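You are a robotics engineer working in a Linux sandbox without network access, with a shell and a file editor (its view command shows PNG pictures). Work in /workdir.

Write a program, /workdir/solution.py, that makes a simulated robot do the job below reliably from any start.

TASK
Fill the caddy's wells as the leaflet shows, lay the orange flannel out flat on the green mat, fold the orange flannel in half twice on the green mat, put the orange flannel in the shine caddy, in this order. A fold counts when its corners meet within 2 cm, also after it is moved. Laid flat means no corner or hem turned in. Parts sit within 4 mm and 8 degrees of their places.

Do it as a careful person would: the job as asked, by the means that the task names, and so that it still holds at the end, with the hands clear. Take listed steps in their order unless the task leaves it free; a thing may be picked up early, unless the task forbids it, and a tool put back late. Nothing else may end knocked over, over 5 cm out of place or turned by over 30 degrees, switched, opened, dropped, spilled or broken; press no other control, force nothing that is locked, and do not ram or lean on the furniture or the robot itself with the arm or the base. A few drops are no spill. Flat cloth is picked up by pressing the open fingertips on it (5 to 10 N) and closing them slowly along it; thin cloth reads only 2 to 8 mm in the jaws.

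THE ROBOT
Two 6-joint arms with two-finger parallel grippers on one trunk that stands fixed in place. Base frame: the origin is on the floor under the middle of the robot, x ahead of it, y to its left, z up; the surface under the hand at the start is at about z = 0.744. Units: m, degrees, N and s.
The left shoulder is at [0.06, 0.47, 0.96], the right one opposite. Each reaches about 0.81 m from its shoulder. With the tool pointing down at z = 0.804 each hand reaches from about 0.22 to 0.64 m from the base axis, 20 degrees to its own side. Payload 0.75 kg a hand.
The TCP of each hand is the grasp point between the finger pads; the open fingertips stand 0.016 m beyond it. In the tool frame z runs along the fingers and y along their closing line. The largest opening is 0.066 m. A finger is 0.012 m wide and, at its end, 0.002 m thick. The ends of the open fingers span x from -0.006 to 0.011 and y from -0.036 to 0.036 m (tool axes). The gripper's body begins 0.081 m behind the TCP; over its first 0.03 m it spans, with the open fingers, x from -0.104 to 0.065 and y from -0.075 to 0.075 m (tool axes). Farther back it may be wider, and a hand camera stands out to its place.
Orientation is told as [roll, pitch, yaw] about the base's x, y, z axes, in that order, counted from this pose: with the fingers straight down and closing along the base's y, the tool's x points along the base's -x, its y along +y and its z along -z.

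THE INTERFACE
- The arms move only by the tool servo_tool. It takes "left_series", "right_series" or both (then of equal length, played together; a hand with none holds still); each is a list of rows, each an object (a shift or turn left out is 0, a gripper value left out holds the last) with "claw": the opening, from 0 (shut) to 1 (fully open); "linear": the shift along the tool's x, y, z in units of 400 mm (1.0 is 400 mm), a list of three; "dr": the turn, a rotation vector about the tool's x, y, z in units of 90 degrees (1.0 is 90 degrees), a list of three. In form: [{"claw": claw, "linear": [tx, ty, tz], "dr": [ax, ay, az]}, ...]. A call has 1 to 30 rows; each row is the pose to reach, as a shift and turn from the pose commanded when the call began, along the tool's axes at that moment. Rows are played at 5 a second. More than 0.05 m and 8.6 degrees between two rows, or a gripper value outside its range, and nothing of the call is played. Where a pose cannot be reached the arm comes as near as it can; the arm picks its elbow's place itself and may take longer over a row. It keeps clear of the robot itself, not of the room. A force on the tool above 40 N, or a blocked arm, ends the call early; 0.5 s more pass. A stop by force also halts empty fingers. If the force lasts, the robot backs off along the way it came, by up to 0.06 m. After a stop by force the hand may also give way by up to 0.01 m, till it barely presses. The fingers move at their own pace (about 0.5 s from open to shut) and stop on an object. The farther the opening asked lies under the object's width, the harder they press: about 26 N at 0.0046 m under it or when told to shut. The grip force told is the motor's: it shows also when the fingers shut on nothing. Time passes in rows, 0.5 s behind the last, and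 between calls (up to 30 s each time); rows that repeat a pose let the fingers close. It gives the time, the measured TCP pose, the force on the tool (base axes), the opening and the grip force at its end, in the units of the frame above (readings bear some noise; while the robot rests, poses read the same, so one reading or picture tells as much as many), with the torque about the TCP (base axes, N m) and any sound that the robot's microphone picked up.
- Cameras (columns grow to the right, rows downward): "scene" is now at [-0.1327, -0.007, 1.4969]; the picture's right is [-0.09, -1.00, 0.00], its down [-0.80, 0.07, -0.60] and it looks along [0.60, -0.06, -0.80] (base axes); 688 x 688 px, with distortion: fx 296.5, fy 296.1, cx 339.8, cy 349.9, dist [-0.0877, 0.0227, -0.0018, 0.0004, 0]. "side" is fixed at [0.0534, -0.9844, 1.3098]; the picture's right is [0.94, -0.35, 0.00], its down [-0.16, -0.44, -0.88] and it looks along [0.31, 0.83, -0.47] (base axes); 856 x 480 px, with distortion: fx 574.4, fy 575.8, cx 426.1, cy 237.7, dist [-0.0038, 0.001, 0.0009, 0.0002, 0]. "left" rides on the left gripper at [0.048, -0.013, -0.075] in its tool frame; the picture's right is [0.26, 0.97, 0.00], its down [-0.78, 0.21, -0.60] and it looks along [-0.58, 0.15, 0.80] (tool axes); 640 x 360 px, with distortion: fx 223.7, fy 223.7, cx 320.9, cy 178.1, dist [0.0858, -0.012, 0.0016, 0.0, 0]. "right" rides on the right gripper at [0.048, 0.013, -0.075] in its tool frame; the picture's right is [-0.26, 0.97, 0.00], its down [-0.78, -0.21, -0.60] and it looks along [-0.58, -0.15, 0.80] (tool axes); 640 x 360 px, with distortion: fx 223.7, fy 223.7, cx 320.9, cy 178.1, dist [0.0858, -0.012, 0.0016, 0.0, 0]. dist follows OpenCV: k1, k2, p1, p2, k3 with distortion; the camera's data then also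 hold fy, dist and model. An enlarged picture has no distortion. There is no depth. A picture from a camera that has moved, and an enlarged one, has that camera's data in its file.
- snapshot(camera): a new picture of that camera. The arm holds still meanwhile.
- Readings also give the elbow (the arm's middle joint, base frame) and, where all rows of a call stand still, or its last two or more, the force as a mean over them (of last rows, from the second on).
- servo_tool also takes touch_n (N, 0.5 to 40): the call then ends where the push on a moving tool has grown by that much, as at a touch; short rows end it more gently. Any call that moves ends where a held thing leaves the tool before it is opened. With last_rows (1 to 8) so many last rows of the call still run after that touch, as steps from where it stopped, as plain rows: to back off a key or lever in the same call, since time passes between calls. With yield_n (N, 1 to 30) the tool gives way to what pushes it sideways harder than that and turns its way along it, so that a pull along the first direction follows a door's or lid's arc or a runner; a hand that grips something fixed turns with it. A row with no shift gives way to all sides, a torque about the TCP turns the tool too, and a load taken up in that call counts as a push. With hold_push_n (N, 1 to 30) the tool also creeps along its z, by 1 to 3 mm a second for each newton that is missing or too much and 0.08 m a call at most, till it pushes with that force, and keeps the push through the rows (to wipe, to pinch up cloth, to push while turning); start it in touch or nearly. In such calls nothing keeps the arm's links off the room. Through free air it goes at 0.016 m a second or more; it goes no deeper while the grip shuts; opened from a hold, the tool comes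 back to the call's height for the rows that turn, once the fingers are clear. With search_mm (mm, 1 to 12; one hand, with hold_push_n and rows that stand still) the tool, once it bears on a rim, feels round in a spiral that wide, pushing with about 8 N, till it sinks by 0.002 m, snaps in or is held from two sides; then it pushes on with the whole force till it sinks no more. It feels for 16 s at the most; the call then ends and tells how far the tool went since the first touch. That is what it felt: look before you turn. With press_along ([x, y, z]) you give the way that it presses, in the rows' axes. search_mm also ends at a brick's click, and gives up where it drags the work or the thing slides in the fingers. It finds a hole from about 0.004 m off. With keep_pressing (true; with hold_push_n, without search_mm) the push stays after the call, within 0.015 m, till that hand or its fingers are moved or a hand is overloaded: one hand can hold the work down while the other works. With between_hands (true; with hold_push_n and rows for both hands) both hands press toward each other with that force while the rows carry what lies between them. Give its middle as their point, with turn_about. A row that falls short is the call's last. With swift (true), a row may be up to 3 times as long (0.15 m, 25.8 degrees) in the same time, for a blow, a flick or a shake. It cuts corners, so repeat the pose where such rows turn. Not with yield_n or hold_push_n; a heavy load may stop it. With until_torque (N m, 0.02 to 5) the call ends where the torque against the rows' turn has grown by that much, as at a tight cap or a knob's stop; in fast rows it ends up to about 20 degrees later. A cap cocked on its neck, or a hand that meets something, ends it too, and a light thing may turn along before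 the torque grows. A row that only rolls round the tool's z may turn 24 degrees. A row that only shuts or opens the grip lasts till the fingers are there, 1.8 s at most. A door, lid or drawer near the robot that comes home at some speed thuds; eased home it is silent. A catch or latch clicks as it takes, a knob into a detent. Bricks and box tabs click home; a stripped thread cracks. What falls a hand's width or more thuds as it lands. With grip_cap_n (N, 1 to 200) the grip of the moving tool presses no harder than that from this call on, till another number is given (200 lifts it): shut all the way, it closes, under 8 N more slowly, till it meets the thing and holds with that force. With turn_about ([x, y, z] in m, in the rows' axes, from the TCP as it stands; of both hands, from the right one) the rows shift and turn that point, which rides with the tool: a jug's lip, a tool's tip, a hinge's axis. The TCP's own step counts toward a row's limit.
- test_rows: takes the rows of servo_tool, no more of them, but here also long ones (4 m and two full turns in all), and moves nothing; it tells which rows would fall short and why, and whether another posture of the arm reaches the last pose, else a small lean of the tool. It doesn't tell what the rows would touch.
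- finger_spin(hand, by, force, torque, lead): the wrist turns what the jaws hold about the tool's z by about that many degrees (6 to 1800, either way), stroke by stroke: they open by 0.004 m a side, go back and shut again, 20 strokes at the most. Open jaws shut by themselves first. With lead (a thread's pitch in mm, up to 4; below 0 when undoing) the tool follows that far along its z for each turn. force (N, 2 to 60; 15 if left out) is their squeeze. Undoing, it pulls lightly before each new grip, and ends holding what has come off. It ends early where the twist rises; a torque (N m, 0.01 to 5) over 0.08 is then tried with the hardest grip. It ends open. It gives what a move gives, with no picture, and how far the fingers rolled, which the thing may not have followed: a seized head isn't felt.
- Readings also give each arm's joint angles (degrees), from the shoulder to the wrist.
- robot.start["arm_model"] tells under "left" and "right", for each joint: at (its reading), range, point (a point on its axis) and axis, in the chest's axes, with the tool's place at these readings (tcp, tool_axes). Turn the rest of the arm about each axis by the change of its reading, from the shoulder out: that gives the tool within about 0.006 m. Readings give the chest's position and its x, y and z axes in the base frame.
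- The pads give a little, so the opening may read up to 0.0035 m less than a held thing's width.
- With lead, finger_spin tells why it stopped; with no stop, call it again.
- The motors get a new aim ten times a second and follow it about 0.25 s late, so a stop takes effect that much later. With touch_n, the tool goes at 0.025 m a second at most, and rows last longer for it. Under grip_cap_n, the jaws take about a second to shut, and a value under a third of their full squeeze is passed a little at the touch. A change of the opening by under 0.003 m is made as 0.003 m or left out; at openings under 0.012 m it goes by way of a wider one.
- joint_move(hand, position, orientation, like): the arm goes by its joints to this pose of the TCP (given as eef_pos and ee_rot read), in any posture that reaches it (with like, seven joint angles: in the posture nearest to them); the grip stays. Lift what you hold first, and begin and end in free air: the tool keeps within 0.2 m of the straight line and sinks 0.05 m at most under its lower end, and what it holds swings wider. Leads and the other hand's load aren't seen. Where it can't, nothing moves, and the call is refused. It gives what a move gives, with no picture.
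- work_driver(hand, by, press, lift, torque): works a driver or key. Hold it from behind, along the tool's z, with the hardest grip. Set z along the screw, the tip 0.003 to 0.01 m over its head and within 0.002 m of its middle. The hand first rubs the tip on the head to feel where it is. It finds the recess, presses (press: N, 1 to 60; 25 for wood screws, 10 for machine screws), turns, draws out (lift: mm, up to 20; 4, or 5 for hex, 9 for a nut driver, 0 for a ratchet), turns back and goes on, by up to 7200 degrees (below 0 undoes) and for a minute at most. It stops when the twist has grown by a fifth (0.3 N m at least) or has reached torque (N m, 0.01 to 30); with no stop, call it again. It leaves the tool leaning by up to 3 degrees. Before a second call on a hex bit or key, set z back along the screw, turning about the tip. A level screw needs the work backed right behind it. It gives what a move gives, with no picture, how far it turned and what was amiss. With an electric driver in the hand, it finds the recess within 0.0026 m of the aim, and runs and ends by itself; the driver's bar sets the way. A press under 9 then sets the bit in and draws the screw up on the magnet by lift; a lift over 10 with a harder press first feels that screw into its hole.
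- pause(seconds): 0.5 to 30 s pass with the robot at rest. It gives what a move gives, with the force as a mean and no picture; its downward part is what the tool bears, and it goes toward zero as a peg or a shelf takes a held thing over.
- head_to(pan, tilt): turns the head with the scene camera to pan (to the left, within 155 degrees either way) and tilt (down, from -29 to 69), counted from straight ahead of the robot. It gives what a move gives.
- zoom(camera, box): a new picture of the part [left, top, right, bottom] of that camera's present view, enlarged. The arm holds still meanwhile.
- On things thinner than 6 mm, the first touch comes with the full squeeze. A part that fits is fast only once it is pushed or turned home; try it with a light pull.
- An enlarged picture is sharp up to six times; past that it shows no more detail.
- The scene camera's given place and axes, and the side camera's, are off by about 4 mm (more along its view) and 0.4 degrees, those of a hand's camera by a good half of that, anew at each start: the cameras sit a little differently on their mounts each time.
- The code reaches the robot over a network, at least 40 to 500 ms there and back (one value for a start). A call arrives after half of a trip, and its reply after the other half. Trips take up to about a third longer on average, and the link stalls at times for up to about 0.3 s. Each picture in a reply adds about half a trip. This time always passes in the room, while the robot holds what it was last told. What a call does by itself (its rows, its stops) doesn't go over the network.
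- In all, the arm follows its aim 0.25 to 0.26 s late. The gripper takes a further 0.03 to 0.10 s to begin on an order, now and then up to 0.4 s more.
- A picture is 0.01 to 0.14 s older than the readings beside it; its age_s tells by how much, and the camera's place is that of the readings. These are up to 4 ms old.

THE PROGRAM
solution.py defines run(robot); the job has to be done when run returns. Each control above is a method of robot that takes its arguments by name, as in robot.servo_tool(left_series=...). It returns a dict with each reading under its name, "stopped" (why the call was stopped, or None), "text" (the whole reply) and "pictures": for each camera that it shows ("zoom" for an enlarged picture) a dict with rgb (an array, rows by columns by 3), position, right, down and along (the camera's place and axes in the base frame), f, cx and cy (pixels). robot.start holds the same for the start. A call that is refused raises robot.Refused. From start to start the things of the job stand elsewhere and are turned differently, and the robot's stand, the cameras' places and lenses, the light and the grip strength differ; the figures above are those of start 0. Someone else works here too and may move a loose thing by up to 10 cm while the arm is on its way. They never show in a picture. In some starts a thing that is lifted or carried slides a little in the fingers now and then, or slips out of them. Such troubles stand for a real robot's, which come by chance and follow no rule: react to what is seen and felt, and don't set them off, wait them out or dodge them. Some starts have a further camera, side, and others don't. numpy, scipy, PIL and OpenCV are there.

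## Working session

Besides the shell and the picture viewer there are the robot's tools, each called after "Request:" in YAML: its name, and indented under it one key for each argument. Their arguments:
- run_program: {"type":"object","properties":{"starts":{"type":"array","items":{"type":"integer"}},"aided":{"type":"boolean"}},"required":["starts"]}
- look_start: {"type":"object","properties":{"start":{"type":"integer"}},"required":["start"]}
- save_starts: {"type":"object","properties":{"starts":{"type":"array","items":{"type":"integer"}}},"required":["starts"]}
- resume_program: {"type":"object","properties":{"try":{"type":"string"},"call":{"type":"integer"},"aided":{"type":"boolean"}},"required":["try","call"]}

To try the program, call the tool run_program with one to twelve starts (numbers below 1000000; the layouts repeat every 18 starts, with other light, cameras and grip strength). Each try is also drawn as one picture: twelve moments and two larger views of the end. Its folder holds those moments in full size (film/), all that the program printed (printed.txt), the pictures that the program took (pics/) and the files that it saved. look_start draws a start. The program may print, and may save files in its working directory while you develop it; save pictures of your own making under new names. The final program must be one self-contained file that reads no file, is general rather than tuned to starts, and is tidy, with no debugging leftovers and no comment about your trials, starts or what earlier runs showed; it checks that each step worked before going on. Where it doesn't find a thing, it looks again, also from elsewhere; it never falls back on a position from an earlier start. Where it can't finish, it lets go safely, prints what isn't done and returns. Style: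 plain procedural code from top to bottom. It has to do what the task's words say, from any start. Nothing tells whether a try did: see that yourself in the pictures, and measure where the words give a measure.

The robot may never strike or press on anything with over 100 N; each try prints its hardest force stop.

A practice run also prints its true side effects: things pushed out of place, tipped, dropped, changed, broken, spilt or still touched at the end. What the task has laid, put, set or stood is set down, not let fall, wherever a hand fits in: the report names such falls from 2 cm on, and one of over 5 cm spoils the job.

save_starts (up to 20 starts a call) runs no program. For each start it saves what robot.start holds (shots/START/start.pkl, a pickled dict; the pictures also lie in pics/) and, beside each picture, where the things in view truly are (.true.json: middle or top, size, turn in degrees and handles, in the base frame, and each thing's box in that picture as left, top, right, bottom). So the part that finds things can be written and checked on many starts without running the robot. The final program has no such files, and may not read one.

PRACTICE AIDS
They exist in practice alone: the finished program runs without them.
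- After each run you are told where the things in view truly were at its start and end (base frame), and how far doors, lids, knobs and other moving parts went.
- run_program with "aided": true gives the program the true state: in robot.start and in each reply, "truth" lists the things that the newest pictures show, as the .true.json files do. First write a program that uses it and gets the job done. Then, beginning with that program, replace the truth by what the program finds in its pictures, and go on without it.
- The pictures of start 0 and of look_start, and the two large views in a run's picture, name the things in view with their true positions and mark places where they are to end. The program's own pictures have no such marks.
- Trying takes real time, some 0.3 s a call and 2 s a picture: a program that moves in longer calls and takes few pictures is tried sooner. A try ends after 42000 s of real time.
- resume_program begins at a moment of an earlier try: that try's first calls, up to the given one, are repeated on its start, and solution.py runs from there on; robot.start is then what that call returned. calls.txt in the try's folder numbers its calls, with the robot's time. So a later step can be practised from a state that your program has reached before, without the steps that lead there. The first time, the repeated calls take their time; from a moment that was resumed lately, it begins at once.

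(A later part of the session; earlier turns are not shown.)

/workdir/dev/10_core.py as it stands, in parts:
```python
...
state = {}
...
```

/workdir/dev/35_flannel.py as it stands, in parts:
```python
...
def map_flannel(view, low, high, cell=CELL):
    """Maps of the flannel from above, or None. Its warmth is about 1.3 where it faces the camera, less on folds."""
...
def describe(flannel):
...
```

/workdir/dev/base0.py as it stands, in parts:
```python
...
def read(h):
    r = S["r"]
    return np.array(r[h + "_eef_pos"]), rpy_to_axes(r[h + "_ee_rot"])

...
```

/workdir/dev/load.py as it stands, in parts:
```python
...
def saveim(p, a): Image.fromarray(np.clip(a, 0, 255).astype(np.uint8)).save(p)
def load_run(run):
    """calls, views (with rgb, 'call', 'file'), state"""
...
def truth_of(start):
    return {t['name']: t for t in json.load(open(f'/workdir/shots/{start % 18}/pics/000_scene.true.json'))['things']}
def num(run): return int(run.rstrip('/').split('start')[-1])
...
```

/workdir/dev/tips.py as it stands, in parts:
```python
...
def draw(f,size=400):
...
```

Request:
run_program:
  starts: [0,1,3,5,7,9,12,14,16,11]
  aided: true

```text
start 0: the program ran to its end; ended at 345 s after 201 calls; force stops 0; side effects: none; picture: runs/009_start0/film.png
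truly, at the start (base frame, m): wax tin middle [0.269, 0.388, 0.753], turned 8.0 degrees; dauber middle [0.312, 0.091, 0.779], turned -24.0 degrees; cream jar middle [0.444, 0.328, 0.764], turned 154.0 degrees; edge dye bottle middle [0.325, 0.207, 0.777], turned -17.0 degrees; orange flannel middle [0.436, 0.156, 0.757], its own corners [[0.471, 0.136, 0.741], [0.437, 0.058, 0.741], [0.481, 0.072, 0.742], [0.361, 0.2, 0.741]], 32% lying open; green mat top [0.395, -0.135, 0.744], turned -90.0 degrees; caddy top [0.425, -0.46, 0.746], turned -90.0 degrees; steel shank middle [0.33, 0.473, 0.76], turned 0.0 degrees; heel dowel middle [0.423, 0.475, 0.769], turned 0.0 degrees
truly, at the end (base frame, m): wax tin middle [0.269, 0.388, 0.753], turned 8.0 degrees; dauber middle [0.286, 0.156, 0.752], turned 27.0 degrees; cream jar middle [0.444, 0.328, 0.764], turned 154.0 degrees; edge dye bottle middle [0.325, 0.207, 0.777], turned -17.0 degrees; orange flannel middle [0.388, -0.08, 0.746], its own corners [[0.274, -0.225, 0.758], [0.506, -0.176, 0.745], [0.507, 0.07, 0.743], [0.268, 0.022, 0.766]], 98% lying open; green mat top [0.395, -0.135, 0.744], turned -90.0 degrees; caddy top [0.425, -0.46, 0.746], turned -90.0 degrees; dark heel lift middle [0.294, 0.623, 0.761], turned 0.0 degrees; rubber top piece middle [0.294, 0.535, 0.762], turned 0.0 degrees; dark heel lift middle [0.394, 0.623, 0.761], turned 0.0 degrees; steel shank middle [0.33, 0.473, 0.76], turned 0.0 degrees; cork filler middle [0.397, 0.536, 0.76], turned 0.0 degrees; parts board middle [0.395, 0.615, 0.756], turned -90.0 degrees; leather sole middle [0.395, 0.723, 0.768], turned 0.0 degrees; heel dowel middle [0.423, 0.475, 0.769], turned 0.0 degrees; shine caddy middle [0.385, -0.46, 0.756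], turned -90.0 degrees

start 1: the program ran to its end; ended at 318 s after 183 calls; force stops 0; side effects: caddy dauber on the floor; picture: runs/009_start1/film.png
truly, at the start (base frame, m): wax tin middle [0.344, 0.299, 0.753], turned -88.0 degrees; dauber middle [0.312, 0.089, 0.779], turned -42.0 degrees; cream jar middle [0.4, 0.086, 0.764], turned -93.0 degrees; edge dye bottle middle [0.374, 0.156, 0.777], turned -101.0 degrees; orange flannel middle [0.636, 0.19, 0.753], its own corners [[0.668, 0.173, 0.741], [0.637, 0.086, 0.741], [0.622, 0.079, 0.749], [0.544, 0.26, 0.741]], 37% lying open; green mat top [0.495, -0.135, 0.744], turned -90.0 degrees; caddy top [0.525, -0.46, 0.746], turned -90.0 degrees; shine caddy middle [0.485, -0.46, 0.756], turned -90.0 degrees; leaflet middle [0.767, -0.334, 0.873], turned -96.0 degrees
truly, at the end (base frame, m): wax tin middle [0.344, 0.299, 0.753], turned -88.0 degrees; dauber middle [0.104, 0.247, 0.012], turned -56.0 degrees; cream jar middle [0.366, 0.121, 0.762], turned -137.0 degrees; edge dye bottle middle [0.373, 0.167, 0.777], turned -111.0 degrees; orange flannel middle [0.373, -0.083, 0.751], its own corners [[0.406, -0.243, 0.745], [0.448, -0.156, 0.745], [0.403, 0.088, 0.741], [0.4, -0.054, 0.746]], 47% lying open; green mat top [0.495, -0.135, 0.744], turned -90.0 degrees; caddy top [0.525, -0.46, 0.746], turned -90.0 degrees; dark heel lift middle [0.394, 0.623, 0.761], turned 0.0 degrees; rubber top piece middle [0.394, 0.535, 0.762], turned 0.0 degrees; steel shank middle [0.43, 0.473, 0.76], turned 0.0 degrees; dark heel lift middle [0.494, 0.623, 0.761], turned 0.0 degrees; leather sole middle [0.495, 0.723, 0.768], turned 0.0 degrees; cork filler middle [0.497, 0.536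, 0.76], turned 0.0 degrees; parts board middle [0.495, 0.615, 0.756], turned -90.0 degrees; shine caddy middle [0.485, -0.46, 0.756], turned -90.0 degrees; heel dowel middle [0.523, 0.475, 0.769], turned 0.0 degrees

start 3: the program ran to its end; ended at 340 s after 188 calls; force stops 0; side effects: none; picture: runs/009_start3/film.png
truly, at the start (base frame, m): wax tin middle [0.38, 0.354, 0.753], turned -11.0 degrees; dauber middle [0.336, 0.139, 0.779], turned -23.0 degrees; cream jar middle [0.301, 0.279, 0.764], turned 109.0 degrees; edge dye bottle middle [0.296, 0.374, 0.777], turned -120.0 degrees; orange flannel middle [0.579, 0.285, 0.755], its own corners [[0.613, 0.268, 0.741], [0.58, 0.194, 0.741], [0.61, 0.187, 0.741], [0.486, 0.32, 0.741]], 35% lying open; green mat top [0.445, -0.085, 0.744], turned -90.0 degrees; caddy top [0.475, -0.41, 0.746], turned -90.0 degrees; steel shank middle [0.38, 0.523, 0.76], turned 0.0 degrees; heel dowel middle [0.473, 0.525, 0.769], turned 0.0 degrees; heel dowel middle [0.518, 0.525, 0.769], turned 0.0 degrees; rubber top piece middle [0.344, 0.585, 0.762], turned 0.0 degrees; cork filler middle [0.447, 0.586, 0.76], turned 0.0 degrees; toe plate middle [0.541, 0.585, 0.761], turned 0.0 degrees
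truly, at the end (base frame, m): wax tin middle [0.38, 0.354, 0.753], turned -11.0 degrees; dauber middle [0.336, 0.14, 0.779], turned -22.0 degrees; cream jar middle [0.301, 0.279, 0.764], turned 109.0 degrees; edge dye bottle middle [0.296, 0.374, 0.777], turned -120.0 degrees; orange flannel middle [0.299, -0.11, 0.754], its own corners [[0.332, -0.177, 0.745], [0.365, -0.151, 0.745], [0.301, 0.079, 0.755], [0.283, -0.145, 0.751]], 32% lying open; green mat top [0.445, -0.085, 0.744], turned -90.0 degrees; caddy top [0.475, -0.41, 0.746], turned -90.0 degrees; rubber top piece middle [0.344, 0.585, 0.762], turned 0.0 degrees; dark heel lift middle [0.344, 0.673, 0.761], turned 0.0 degrees; steel shank middle [0.38, 0.523, 0.76], turned 0.0 degrees; cork filler middle [0.447, 0.586, 0.76], turned 0.0 degrees; dark heel lift middle [0.444, 0.673, 0.761], turned 0.0 degrees; parts board middle [0.445, 0.665, 0.756], turned -90.0 degrees; heel dowel middle [0.473, 0.525, 0.769], turned 0.0 degrees; leather sole middle [0.445, 0.773, 0.768], turned 0.0 degrees; heel dowel middle [0.518, 0.525, 0.769], turned 0.0 degrees

start 5: the program ran to its end; ended at 308 s after 196 calls; force stops 0; side effects: none; picture: runs/009_start5/film.png
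truly, at the start (base frame, m): wax tin middle [0.352, 0.513, 0.753], turned 90.0 degrees; dauber middle [0.337, 0.302, 0.779], turned -141.0 degrees; cream jar middle [0.345, 0.402, 0.764], turned -33.0 degrees; edge dye bottle middle [0.435, 0.313, 0.777], turned 137.0 degrees; orange flannel middle [0.593, 0.403, 0.756], its own corners [[0.616, 0.38, 0.741], [0.583, 0.298, 0.741], [0.624, 0.305, 0.742], [0.514, 0.458, 0.741]], 32% lying open; green mat top [0.445, 0.065, 0.744], turned -90.0 degrees; caddy top [0.475, -0.26, 0.746], turned -90.0 degrees; shine caddy middle [0.435, -0.26, 0.756], turned -90.0 degrees; steel shank middle [0.38, 0.673, 0.76], turned 0.0 degrees; heel dowel middle [0.473, 0.675, 0.769], turned 0.0 degrees; heel dowel middle [0.518, 0.675, 0.769], turned 0.0 degrees
truly, at the end (base frame, m): wax tin middle [0.352, 0.513, 0.753], turned 90.0 degrees; dauber middle [0.337, 0.302, 0.779], turned -141.0 degrees; cream jar middle [0.345, 0.402, 0.764], turned -33.0 degrees; edge dye bottle middle [0.435, 0.313, 0.777], turned 137.0 degrees; orange flannel middle [0.407, 0.027, 0.746], its own corners [[0.275, 0.155, 0.759], [0.314, -0.065, 0.766], [0.539, -0.11, 0.745], [0.536, 0.161, 0.758]], 95% lying open; green mat top [0.445, 0.065, 0.744], turned -90.0 degrees; caddy top [0.475, -0.261, 0.746], turned -90.0 degrees; steel shank middle [0.38, 0.673, 0.76], turned 0.0 degrees; rubber top piece middle [0.344, 0.735, 0.762], turned 0.0 degrees; heel dowel middle [0.473, 0.675, 0.769], turned 0.0 degrees; cork filler middle [0.447, 0.736, 0.76], turned 0.0 degrees; dark heel lift middle [0.344, 0.823, 0.761], turned 0.0 degrees; toe half middle [0.478, -0.698, 0.761], turned 0.0 degrees; heel dowel middle [0.518, 0.675, 0.769],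 turned 0.0 degrees; toe half middle [0.477, -0.782, 0.761], turned 0.0 degrees; dark heel lift middle [0.444, 0.823, 0.761], turned 0.0 degrees

start 7: the program ran to its end; ended at 312 s after 188 calls; force stops 0; side effects: none; picture: runs/009_start7/film.png
truly, at the start (base frame, m): wax tin middle [0.327, 0.327, 0.753], turned 171.0 degrees; dauber middle [0.307, 0.157, 0.779], turned -72.0 degrees; cream jar middle [0.402, 0.125, 0.764], turned -127.0 degrees; edge dye bottle middle [0.305, 0.067, 0.777], turned -38.0 degrees; orange flannel middle [0.548, 0.2, 0.755], its own corners [[0.584, 0.195, 0.741], [0.605, 0.104, 0.741], [0.622, 0.14, 0.743], [0.471, 0.199, 0.741]], 32% lying open; green mat top [0.445, -0.135, 0.744], turned -90.0 degrees; caddy top [0.475, -0.46, 0.746], turned -90.0 degrees; shine caddy middle [0.435, -0.46, 0.756], turned -90.0 degrees; leaflet middle [0.724, -0.276, 0.873], turned -93.0 degrees
truly, at the end (base frame, m): wax tin middle [0.327, 0.327, 0.753], turned 171.0 degrees; dauber middle [0.307, 0.157, 0.779], turned -72.0 degrees; cream jar middle [0.422, 0.162, 0.764], turned -142.0 degrees; edge dye bottle middle [0.259, 0.112, 0.756], turned 59.0 degrees; orange flannel middle [0.413, -0.092, 0.746], its own corners [[0.277, -0.233, 0.745], [0.275, 0.04, 0.745], [0.549, 0.048, 0.744], [0.526, -0.202, 0.745]], 98% lying open; green mat top [0.445, -0.135, 0.744], turned -90.0 degrees; caddy top [0.475, -0.46, 0.746], turned -90.0 degrees; dark heel lift middle [0.344, 0.623, 0.761], turned 0.0 degrees; rubber top piece middle [0.344, 0.535, 0.762], turned 0.0 degrees; dark heel lift middle [0.444, 0.623, 0.761], turned 0.0 degrees; steel shank middle [0.38, 0.473, 0.76], turned 0.0 degrees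; cork filler middle [0.447, 0.536, 0.76], turned 0.0 degrees; leather sole middle [0.445, 0.723, 0.768], turned 0.0 degrees; parts board middle [0.445, 0.615, 0.756], turned -90.0 degrees; heel dowel middle [0.473, 0.475, 0.769], turned 0.0 degrees; shine caddy middle [0.435, -0.46, 0.756], turned -90.0 degrees

start 9: the program ran to its end; ended at 342 s after 184 calls; force stops 1, the hardest at 40 N; side effects: none; picture: runs/009_start9/film.png
truly, at the start (base frame, m): wax tin middle [0.348, 0.399, 0.753], turned 103.0 degrees; dauber middle [0.3, 0.301, 0.779], turned 110.0 degrees; cream jar middle [0.374, 0.479, 0.764], turned -29.0 degrees; edge dye bottle middle [0.424, 0.316, 0.777], turned 65.0 degrees; orange flannel middle [0.589, 0.411, 0.756], its own corners [[0.614, 0.402, 0.741], [0.597, 0.319, 0.741], [0.643, 0.329, 0.742], [0.491, 0.436, 0.741]], 34% lying open; green mat top [0.445, 0.065, 0.744], turned -90.0 degrees; caddy top [0.475, -0.26, 0.746], turned -90.0 degrees; shine caddy middle [0.435, -0.26, 0.756], turned -90.0 degrees; steel shank middle [0.38, 0.673, 0.76], turned 0.0 degrees; heel dowel middle [0.473, 0.675, 0.769], turned 0.0 degrees; heel dowel middle [0.518, 0.675, 0.769], turned 0.0 degrees; rubber top piece middle [0.344, 0.735, 0.762], turned 0.0 degrees
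truly, at the end (base frame, m): wax tin middle [0.348, 0.399, 0.753], turned 103.0 degrees; dauber middle [0.3, 0.301, 0.779], turned 110.0 degrees; cream jar middle [0.374, 0.479, 0.764], turned -29.0 degrees; edge dye bottle middle [0.424, 0.316, 0.777], turned 65.0 degrees; orange flannel middle [0.352, 0.009, 0.755], its own corners [[0.265, -0.064, 0.75], [0.282, 0.089, 0.76], [0.458, 0.091, 0.745], [0.404, 0.003, 0.747]], 40% lying open; green mat top [0.445, 0.065, 0.744], turned -90.0 degrees; caddy top [0.475, -0.26, 0.746], turned -90.0 degrees; steel shank middle [0.38, 0.673, 0.76], turned 0.0 degrees; rubber top piece middle [0.344, 0.735, 0.762], turned 0.0 degrees; heel dowel middle [0.473, 0.675, 0.769], turned 0.0 degrees; cork filler middle [0.447, 0.736, 0.76], turned 0.0 degrees; toe half middle [0.478, -0.698, 0.761], turned 0.0 degrees; dark heel lift middle [0.344, 0.823, 0.761], turned 0.0 degrees; heel dowel middle [0.518, 0.675, 0.769], turned 0.0 degrees; toe half middle [0.477, -0.782, 0.761], turned 0.0 degrees; dark heel lift middle [0.444, 0.823, 0.761], turned 0.0 degrees

start 12: the program ran to its end; ended at 132 s after 71 calls; force stops 0; side effects: none; picture: runs/009_start12/film.png
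truly, at the start (base frame, m): wax tin middle [0.24, 0.217, 0.753], turned 143.0 degrees; dauber middle [0.265, 0.424, 0.779], turned 169.0 degrees; cream jar middle [0.317, 0.267, 0.764], turned -90.0 degrees; edge dye bottle middle [0.333, 0.174, 0.777], turned -100.0 degrees; orange flannel middle [0.496, 0.279, 0.756], its own corners [[0.525, 0.268, 0.741], [0.498, 0.177, 0.741], [0.547, 0.194, 0.744], [0.43, 0.31, 0.741]], 29% lying open; green mat top [0.395, -0.085, 0.744], turned -90.0 degrees; caddy top [0.425, -0.41, 0.746], turned -90.0 degrees; steel shank middle [0.33, 0.523, 0.76], turned 0.0 degrees; heel dowel middle [0.423, 0.525, 0.769], turned 0.0 degrees; heel dowel middle [0.468, 0.525, 0.769], turned 0.0 degrees; cork filler middle [0.397, 0.586, 0.76], turned 0.0 degrees; rubber top piece middle [0.294, 0.585, 0.762], turned 0.0 degrees
truly, at the end (base frame, m): wax tin middle [0.24, 0.217, 0.753], turned 143.0 degrees; dauber middle [0.265, 0.424, 0.779], turned 169.0 degrees; cream jar middle [0.317, 0.267, 0.764], turned -90.0 degrees; edge dye bottle middle [0.332, 0.173, 0.777], turned -100.0 degrees; orange flannel middle [0.442, -0.022, 0.746], its own corners [[0.593, 0.097, 0.741], [0.553, -0.159, 0.747], [0.295, -0.141, 0.756], [0.334, 0.119, 0.741]], 97% lying open; green mat top [0.395, -0.085, 0.744], turned -90.0 degrees; caddy top [0.425, -0.41, 0.746], turned -90.0 degrees; rubber top piece middle [0.294, 0.585, 0.762], turned 0.0 degrees; dark heel lift middle [0.294, 0.673, 0.761], turned 0.0 degrees; dark heel lift middle [0.394, 0.673, 0.761], turned 0.0 degrees; cork filler middle [0.397, 0.586, 0.76], turned 0.0 degrees; steel shank middle [0.33, 0.523, 0.76], turned 0.0 degrees; parts board middle [0.395, 0.665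, 0.756], turned -90.0 degrees; heel dowel middle [0.423, 0.525, 0.769], turned 0.0 degrees; leather sole middle [0.395, 0.773, 0.768], turned 0.0 degrees; heel dowel middle [0.468, 0.525, 0.769], turned 0.0 degrees

start 14: the program ran to its end; ended at 136 s after 74 calls; force stops 2, the hardest at 44 N; side effects: none; picture: runs/009_start14/film.png
truly, at the start (base frame, m): wax tin middle [0.238, 0.553, 0.753], turned 164.0 degrees; dauber middle [0.225, 0.315, 0.779], turned -136.0 degrees; cream jar middle [0.325, 0.525, 0.764], turned -42.0 degrees; edge dye bottle middle [0.285, 0.388, 0.777], turned -92.0 degrees; orange flannel middle [0.476, 0.44, 0.755], its own corners [[0.515, 0.427, 0.741], [0.477, 0.344, 0.741], [0.482, 0.336, 0.743], [0.403, 0.479, 0.742]], 37% lying open; green mat top [0.345, 0.065, 0.744], turned -90.0 degrees; caddy top [0.375, -0.26, 0.746], turned -90.0 degrees; shine caddy middle [0.335, -0.26, 0.756], turned -90.0 degrees; leaflet middle [0.627, -0.01, 0.873], turned -94.0 degrees; heel dowel middle [0.372, 0.675, 0.769], turned 0.0 degrees; heel dowel middle [0.417, 0.675, 0.769], turned 0.0 degrees; steel shank middle [0.28, 0.673, 0.76], turned 0.0 degrees; cork filler middle [0.347, 0.736, 0.76], turned 0.0 degrees
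truly, at the end (base frame, m): wax tin middle [0.238, 0.553, 0.753], turned 164.0 degrees; dauber middle [0.225, 0.315, 0.779], turned -136.0 degrees; cream jar middle [0.325, 0.525, 0.764], turned -42.0 degrees; edge dye bottle middle [0.285, 0.388, 0.777], turned -92.0 degrees; orange flannel middle [0.38, 0.209, 0.754], its own corners [[0.379, 0.108, 0.745], [0.309, 0.138, 0.748], [0.455, 0.283, 0.741], [0.403, 0.213, 0.745]], 30% lying open; green mat top [0.345, 0.065, 0.744], turned -90.0 degrees; caddy top [0.336, 0.002, 0.751], turned 30.0 degrees; steel shank middle [0.28, 0.673, 0.76], turned 0.0 degrees; heel dowel middle [0.372, 0.675, 0.769], turned 0.0 degrees; rubber top piece middle [0.244, 0.735, 0.762], turned 0.0 degrees; toe half middle [0.378, -0.698, 0.761], turned 0.0 degrees; heel dowel middle [0.417, 0.675, 0.769], turned 0.0 degrees; cork filler middle [0.347, 0.736, 0.76], turned 0.0 degrees; toe half middle [0.378, -0.782, 0.761], turned 0.0 degrees; toe plate middle [0.441, 0.735, 0.761], turned 0.0 degrees; dark heel lift middle [0.244, 0.823, 0.761], turned 0.0 degrees
.py", line 1257, in run
    f(robot)
    ~^^^^^^^
  File "solution.py", line 1309, in run
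    flannel, c = seen("look%d" % k)
                 ~~~~^^^^^^^^^^^^^^
  File "solution.py", line 1300, in seen
    f = look_at_flannel(); VIEWS[-1][1]["tag"] = tag
  File "solution.py", line 902, in look_at_flannel
    raise Trouble("the flannel was not found")
<run_path>.Trouble: the flannel was not found

start 16: the program ran to its end; ended at 190 s after 108 calls; force stops 0; side effects: none; picture: runs/009_start16/film.png
truly, at the start (base frame, m): wax tin middle [0.326, 0.432, 0.753], turned -46.0 degrees; dauber middle [0.463, 0.463, 0.779], turned -102.0 degrees; cream jar middle [0.451, 0.294, 0.764], turned 157.0 degrees; edge dye bottle middle [0.341, 0.328, 0.777], turned 33.0 degrees; orange flannel middle [0.623, 0.375, 0.757], its own corners [[0.663, 0.368, 0.741], [0.658, 0.281, 0.741], [0.696, 0.303, 0.743], [0.518, 0.397, 0.741]], 30% lying open; green mat top [0.495, 0.015, 0.744], turned -90.0 degrees; caddy top [0.525, -0.31, 0.746], turned -90.0 degrees; steel shank middle [0.43, 0.623, 0.76], turned 0.0 degrees; shine caddy middle [0.485, -0.31, 0.756], turned -90.0 degrees
truly, at the end (base frame, m): wax tin middle [0.326, 0.432, 0.753], turned -46.0 degrees; dauber middle [0.463, 0.463, 0.779], turned -102.0 degrees; cream jar middle [0.451, 0.294, 0.764], turned 157.0 degrees; edge dye bottle middle [0.341, 0.328, 0.777], turned 33.0 degrees; orange flannel middle [0.433, -0.034, 0.746], its own corners [[0.583, 0.083, 0.745], [0.496, -0.167, 0.752], [0.285, -0.156, 0.741], [0.312, 0.106, 0.752]], 95% lying open; green mat top [0.495, 0.015, 0.744], turned -90.0 degrees; caddy top [0.525, -0.31, 0.746], turned -90.0 degrees; rubber top piece middle [0.394, 0.685, 0.762], turned 0.0 degrees; steel shank middle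 [0.43, 0.623, 0.76], turned 0.0 degrees; dark heel lift middle [0.394, 0.773, 0.761], turned 0.0 degrees; cork filler middle [0.497, 0.686, 0.76], turned 0.0 degrees; heel dowel middle [0.523, 0.625, 0.769], turned 0.0 degrees; dark heel lift middle [0.494, 0.773, 0.761], turned 0.0 degrees; toe half middle [0.528, -0.748, 0.761], turned 0.0 degrees; parts board middle [0.495, 0.765, 0.756], turned -90.0 degrees; heel dowel middle [0.568, 0.625, 0.769], turned 0.0 degrees
.py", line 1257, in run
    f(robot)
    ~^^^^^^^
  File "solution.py", line 1309, in run
    flannel, c = seen("look%d" % k)
                 ~~~~^^^^^^^^^^^^^^
  File "solution.py", line 1300, in seen
    f = look_at_flannel(); VIEWS[-1][1]["tag"] = tag
  File "solution.py", line 902, in look_at_flannel
    raise Trouble("the flannel was not found")
<run_path>.Trouble: the flannel was not found

start 11: the program ran to its end; ended at 336 s after 208 calls; force stops 2, the hardest at 40 N; side effects: none; picture: runs/009_start11/film.png
truly, at the start (base frame, m): wax tin middle [0.306, 0.321, 0.753], turned -24.0 degrees; dauber middle [0.272, 0.21, 0.779], turned -115.0 degrees; cream jar middle [0.415, 0.285, 0.764], turned -65.0 degrees; edge dye bottle middle [0.326, 0.234, 0.777], turned -170.0 degrees; orange flannel middle [0.534, 0.423, 0.756], its own corners [[0.554, 0.404, 0.741], [0.522, 0.324, 0.761], [0.565, 0.345, 0.751], [0.458, 0.468, 0.741]], 29% lying open; green mat top [0.445, 0.015, 0.744], turned -90.0 degrees; caddy top [0.475, -0.31, 0.746], turned -90.0 degrees; steel shank middle [0.38, 0.623, 0.76], turned 0.0 degrees
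truly, at the end (base frame, m): wax tin middle [0.306, 0.321, 0.753], turned -24.0 degrees; dauber middle [0.251, 0.229, 0.779], turned -84.0 degrees; cream jar middle [0.415, 0.285, 0.764], turned -65.0 degrees; edge dye bottle middle [0.326, 0.234, 0.777], turned -170.0 degrees; orange flannel middle [0.383, -0.045, 0.748], its own corners [[0.49, -0.184, 0.741], [0.253, -0.141, 0.758], [0.254, 0.086, 0.742], [0.529, 0.081, 0.745]], 86% lying open; green mat top [0.445, 0.015, 0.744], turned -90.0 degrees; caddy top [0.475, -0.31, 0.746], turned -90.0 degrees; rubber top piece middle [0.344, 0.685, 0.762], turned 0.0 degrees; steel shank middle [0.38, 0.623, 0.76], turned 0.0 degrees; dark heel lift middle [0.344, 0.773, 0.761], turned 0.0 degrees; cork filler middle [0.447, 0.686, 0.76], turned 0.0 degrees; heel dowel middle [0.473, 0.625, 0.769], turned 0.0 degrees; dark heel lift middle [0.444, 0.773, 0.761], turned 0.0 degrees; heel dowel middle [0.518, 0.625, 0.769], turned 0.0 degrees; toe half middle [0.478, -0.748, 0.761], turned 0.0 degrees; parts board middle [0.445, 0.765, 0.756], turned -90.0 degrees
```

```bash
cd /workdir; for s in 0 1 3 5 7 9 12 14 16 11; do echo "== $s"; grep -E "CLOTH (look|fold)|PAIR|STOPPED|TURNED|STYLE| up " runs/009_start$s/log.txt | python3 -c "
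import sys,re
out=''
for l in sys.stdin:
    l=l.strip().replace('np.float64','').replace('array','')
    if 'CLOTH' in l:
        m=re.match(r'(\d+) (t\d+) CLOTH (\w+) area (\S+) sides (.*\]) gaps (\[.*?\]) (\S+)',l); print(out); out='%s %s a%s o%s g%s'%(m[2],m[3],m[4][:4],m[7],m[6].replace('.','').replace('  ',' '))
    elif 'STYLE' in l: out+=' d'+re.findall(r'\((.*?)\)',l)[0]+' r'+re.findall(r'\((.*?)\)',l)[2]
    elif 'PAIR' in l: out+=' '+re.sub(r'[\(\)\[\],]','',l.split('PAIR')[1]).replace('  ',' ').replace('0.','.')
    elif 'TURNED' in l: out+=' T'+l.split()[-1][0]
    elif 'STOPPED' in l: out+=' STOP:'+l.split('servo_tool')[-1][:28]
    else: out+=' w'+l.split(' w ')[1].split()[0][2:]
print(out)
"; done
```

```text
== 0

t76 look0 a0.37 o0.32 g[47 14 0 38] d0.022 r0.0 w0016
t114 look1 a0.60 o0.57 g[ 5 29 6 55] d0.03 r0.0  .431 .072 .25 .089 .0 .397 -.206 .74 .012 .01 w0024 w0024 TT
t165 look2 a0.78 o0.76 g[66 1 36 4] d0.022 r0.005  .351 .13 .78 .017 .03 .488 -.103 .62 .014 .02 w002 w0024 TT
t212 look3 a1.03 o0.98 g[ 1 18 14 10] d0.022 r0.005  .513 .044 .89 .016 .09 .247 .005 .28 .022 .0 w0 w0024
t244 look4 a1.02 o0.98 g[ 3 17 15 11] d0.038 r0.0  .525 .061 .73 .019 .09 .541 -.207 .44 .012 .09 w0024 w0024 TT
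t290 look5 a1.02 o0.97 g[16 11 24 10] d0.022 r0.005  .508 .024 .17 .002 .14 .522 -.223 .64 .016 .06 w0016 w0024 TT
t344 look6 a1.03 o0.98 g[ 7 26 13 26] d0.022 r0.005
== 1

t7 look0 a0.43 o0.37 g[41 34 8 23] d0.03 r0.005 w0026
t39 look1 a0.49 o0.48 g[ 96 621 75  9] d0.022 r0.0  .4 .09 .05 .035 .15 .336 -.176 .77 .002 .11 w0033 w002 TF
t86 look2 a0.53 o0.54 g[72 10 4 9] d0.03 r0.0  .517 -.036 .56 .005 1.06 .312 -.203 .51 .012 .07 w0003 w002
t114 look3 a0.55 o0.55 g[71 3 15 3] d0.022 r0.0  .339 .095 .04 .043 .15 .516 -.073 .59 .001 .12 w003 w0017 TT
t165 look4 a0.68 o0.67 g[16 5 1 6] d0.038 r0.005  .338 .088 .04 .078 .1 .548 -.098 .83 .008 .1 w0023 w0026 TT
t214 look5 a0.71 o0.7 g[47 6 13 7] d0.022 r0.0  .299 .042 .23 .098 .08 .561 -.117 .61 .002 .16 w004 w002 TT
t262 look6 a0.29 o0.29 g[ 9 52 18 1] d0.038 r0.0  .321 .068 .09 .08 .11 .406 -.176 .12 .081 .0 w003 w002 TT
t318 look7 a0.47 o0.47 g[ 1 100 43  9] d0.03 r0.0
== 3

t8 look0 a0.40 o0.35 g[45 23 18 4] d0.038 r0.0 w0024
t41 look1 a0.42 o0.38 g[43 7 2 41] d0.022 r0.005  .379 .168 .05 .051 .02 .479 -.1  .28 .046 .0 w0024 w0024 TT
t91 look2 a0.46 o0.47 g[ 5 3 15 1] d0.038 r0.005  .443 -.002 .56 .001 .06 .278 -.212 .1 .032 .14 w002 w0031 TT STOP: stopped in row 17 (right ha
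t142 look3 a0.54 o0.53 g[49 10 6 1] d0.022 r0.0  .313 .054 .2 .032 .14 .484 -.152 .06 .053 .0 w0029 w0022 TT
t196 look4 a0.39 o0.39 g[14 6 12 11] d0.03 r0.005  .268 .073 .08 .039 .03 .396 -.165 .07 .083 .0 w0027 w002 TF
t243 look5 a0.27 o0.27 g[ 3 527  0 843] d0.038 r0.005  .251 .087 .79 .001 .11 .269 -.197 .1 .083 .07 w002 w0036 TF
t293 look6 a0.29 o0.29 g[68 3 22 11] d0.038 r0.005  .308 .079 .49 .003 .08 .264 -.172 .12 .041 .02 w0019 w0032 TF
t340 look7 a0.32 o0.32 g[22 3 36 11] d0.038 r0.005
== 5

t8 look0 a0.42 o0.32 g[24 32 36 18] d0.022 r0.005 w0069
t39 look1 a0.52 o0.48 g[ 1 88 44 23] d0.03 r0.0  .422 .244 .32 .047 .0 .355 -.077 .8 .001 .07 w0022 w0021 TT
t86 look2 a0.62 o0.61 g[59 38 41 0] d0.03 r0.005  .481 .083 .91 .001 .04 .287 -.102 .37 .004 .08 w0018 w0024 TT
t133 look3 a0.98 o0.89 g[16 3 9 11] d0.022 r0.0  .294 .16 .92 .001 .13 .287 -.105 .19 .003 .13 w0018 w0019 TF
t180 look4 a1.01 o0.94 g[10 1 8 7] d0.03 r0.005  .275 .155 .96 .002 .14 .267 -.117 .6 .001 .11 w0019 w0024 TF
t219 look5 a0.94 o0.9 g[ 9 6 12 1] d0.038 r0.0  .523 .174 .11 .027 .0 .287 .164 .75 .006 .86 w0032 w0026 TF
t265 look6 a0.87 o0.83 g[ 9 10 0 16] d0.03 r0.005  .514 .132 .17 .0 .0 .492 -.126 .1 .013 .01 w0027 w0029 TT
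t307 look7 a1.00 o0.95 g[ 3 4 41 6] d0.038 r0.0
== 7

t7 look0 a0.36 o0.32 g[17 19 19 23] d0.022 r0.005 w0025
t40 look1 a0.48 o0.46 g[99 3 37 45] d0.038 r0.005  .411 .101 .09 .052 .0 .424 -.197 .89 .004 .02 w0018 w0021 TT
t87 look2 a0.37 o0.37 g[ 7 2 41 9] d0.022 r0.0  .399 -.02 .38 .004 .06 .248 -.187 .13 .045 .04 w0021 w0032 TF
t136 look3 a0.76 o0.72 g[35 18 1 10] d0.038 r0.005  .244 -.004 .9 .002 .09 .407 -.305 .58 .001 .0 w0021 w0016 TF
t177 look4 a0.47 o0.46 g[ 2 3 22 2] d0.03 r0.005  .287 -.001 .14 .064 .0 .28 -.266 .26 .002 .08 w0021 w0025 TF
t223 look5 a0.58 o0.57 g[ 0 82 14 0] d0.03 r0.005  .304 .08 .62 .003 .06 .423 -.177 .14 .069 .0 w0023 w009 TT
t269 look6 a0.86 o0.83 g[ 2 3 0 33] d0.022 r0.0  .533 -.012 .56 .008 .68 .483 -.275 .18 .005 .0 w0025 w0021 TT
t312 look7 a1.05 o0.98 g[ 3 2 2 21] d0.03 r0.0
== 9

t8 look0 a0.40 o0.34 g[31 31 16 23] d0.03 r0.0 w0025
t41 look1 a0.49 o0.44 g[ 2 64 2 64] d0.022 r0.005  .279 .073 .78 .0 .0 .496 .007 .11 .048 .47 w0007 w0027 TF
t100 look2 a0.37 o0.37 g[78 1 22 11] d0.03 r0.005  .544 -.012 .41 .029 .93 .25 -.121 .24 .007 .04 w002 w004 TF
t152 look3 a0.47 o0.47 g[43 2 0 13] d0.022 r0.0  .465 .023 .61 .0 .13 .263 -.109 .1 .023 .03 w0 w0035
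t182 look4 a0.47 o0.47 g[41 3 8 13] d0.03 r0.0  .288 .164 .07 .021 .09 .472 -.004 .6 .001 .22 w0033 w0021 TT
t232 look5 a0.27 o0.28 g[8 1 1 3] d0.038 r0.0  .308 .153 .07 .015 .09 .288 -.089 .17 .021 .14 w0027 w0018 TF
t283 look6 a0.48 o0.48 g[ 2 1 3 15] d0.03 r0.0  .471 -.013 .11 .011 .39 .255 -.055 .33 .035 .06 w0025 w0027 TT STOP: stopped in row 15 (left han
t341 look7 a0.41 o0.4 g[ 8 28 19 1] d0.03 r0.0
== 12

t8 look0 a0.35 o0.29 g[22 29 4 23] d0.038 r0.005 w0029
t45 look1 a0.40 o0.4 g[ 1 44 19 1] d0.022 r0.005  .351 .2  .02 .047 .11 .461 .017 .15 .049 .23 w0026 w0031 TT
t100 look2 a1.02 o0.98 g[ 5 12 2 2] d0.03 r0.0 STOP:59 t118 STOPPED joint_move s w0 w0024
t131 fold1 a1.00 o0.97 g[ 6 9 6 13]
== 14

t8 look0 a0.43 o0.37 g[22 26 33 36] d0.038 r0.0 w0022
t39 look1 a0.35 o0.33 g[ 0 65 7 32] d0.03 r0.005  .313 .272 .22 .041 .09 .387 -.003 .38 .058 .01 w003 w0024 TT
t92 look2 a0.54 o0.54 g[32 2 0 47] d0.022 r0.005  .428 .102 .48 .012 .01 .284 -.134 .66 .001 .05 w002 w0084 TT STOP: stopped in row 6 (right han STOP: stopped in row 4 (left hand
== 16

t8 look0 a0.36 o0.3 g[13 4 28 27] d0.03 r0.005 w0023
t42 look1 a0.54 o0.51 g[ 3 60 43 35] d0.038 r0.0  .385 .177 .17 .046 .1 .411 -.12 .82 .001 .04 w0053 w0023 TF
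t93 look2 a0.61 o0.6 g[91 1 7 6] d0.038 r0.005  .533 .021 .17 .0 .55 .312 -.134 .47 .003 .15 w0023 w0017 TT
t139 look3 a0.86 o0.82 g[26 12 5 1] d0.038 r0.0  .574 .123 .07 .031 .11 .563 -.126 .94 .001 .05 w0026 w0017 TT
== 11

t67 look0 a0.35 o0.29 g[29 32 22 14] d0.022 r0.0 w0026
t98 look1 a0.51 o0.44 g[42 0 5 18] d0.038 r0.0  .282 .049 .25 .014 .0 .53 -.022 .12 .024 .36 w002 w0088 TF
t147 look2 a0.44 o0.41 g[28 7 1 1] d0.022 r0.0  .489 .07 .06 .046 .04 .259 .068 .19 .001 .04 w0026 w0037 TT STOP: stopped in row 6 (right han STOP: stopped in row 2 (left hand
t182 look3 a0.34 o0.32 g[40 18 16 1] d0.03 r0.005  .527 .059 .05 .047 .16 .272 .032 .48 .002 .0 STOP:125 t195 STOPPED joint_move  w0 w0
t205 look4 a0.34 o0.32 g[38 18 16 1] d0.022 r0.005  .527 .059 .06 .047 .15 .272 .032 .48 .002 .0 w0 w0
t233 look5 a0.42 o0.41 g[ 1 49 8 56] d0.03 r0.005  .533 .074 .07 .05 .14 .249 .041 .79 .004 .0 w0029 w0024 TF
t283 look6 a0.55 o0.42 g[5000e+00 1325e+03 4000e+00 1000e+00] d0.022 r0.0  .402 -.  .83 .007 .05 .263 -.175 .23 .004 .14 w0019 w0024 TT
t335 look7 a0.91 o0.86 g[ 8 4 7 15] d0.03 r0.0
```

```bash
cd /workdir && cat > dev/seq.py <<'E'
# seq.py size runs... : one row per run with the top views of each look
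exec(open('dev/tips.py').read().split("if __name__")[0])
size=int(sys.argv[1]); rows=[]
for run in sys.argv[2:]:
    calls,views,st=load_run(run); state.update(st); ims=[]
    off=np.r_[st['mat'][:2]-truth_of(num(run))['green mat']['top'][:2],0]
    for v in views:
        if not v.get('tag','').startswith(('look','fold')): continue
        t=v['truth']['orange flannel']; m=np.array(t['centre']); f=map_flannel(v,m-.25,m+.25)
        if f is None: ims.append(np.zeros((size,size,3),np.uint8)); continue
        describe(f); f['true']=np.array(t['own_corners'])+off; f['view']=v; f['open']=t['lies_open']; ims.append(draw(f,size))
    rows.append(ims)
n=max(len(r) for r in rows)
saveim('pics/m.png',np.vstack([np.hstack(r+[np.zeros((size,size,3),np.uint8)]*(n-len(r))) for r in rows]))
E
python3 dev/seq.py 240 runs/009_start{0,1,3,5,7}; cp pics/m.png pics/m1.png;  python3 dev/seq.py 240 runs/009_start{9,12,14,16,11}
```

```text
(no output)
```

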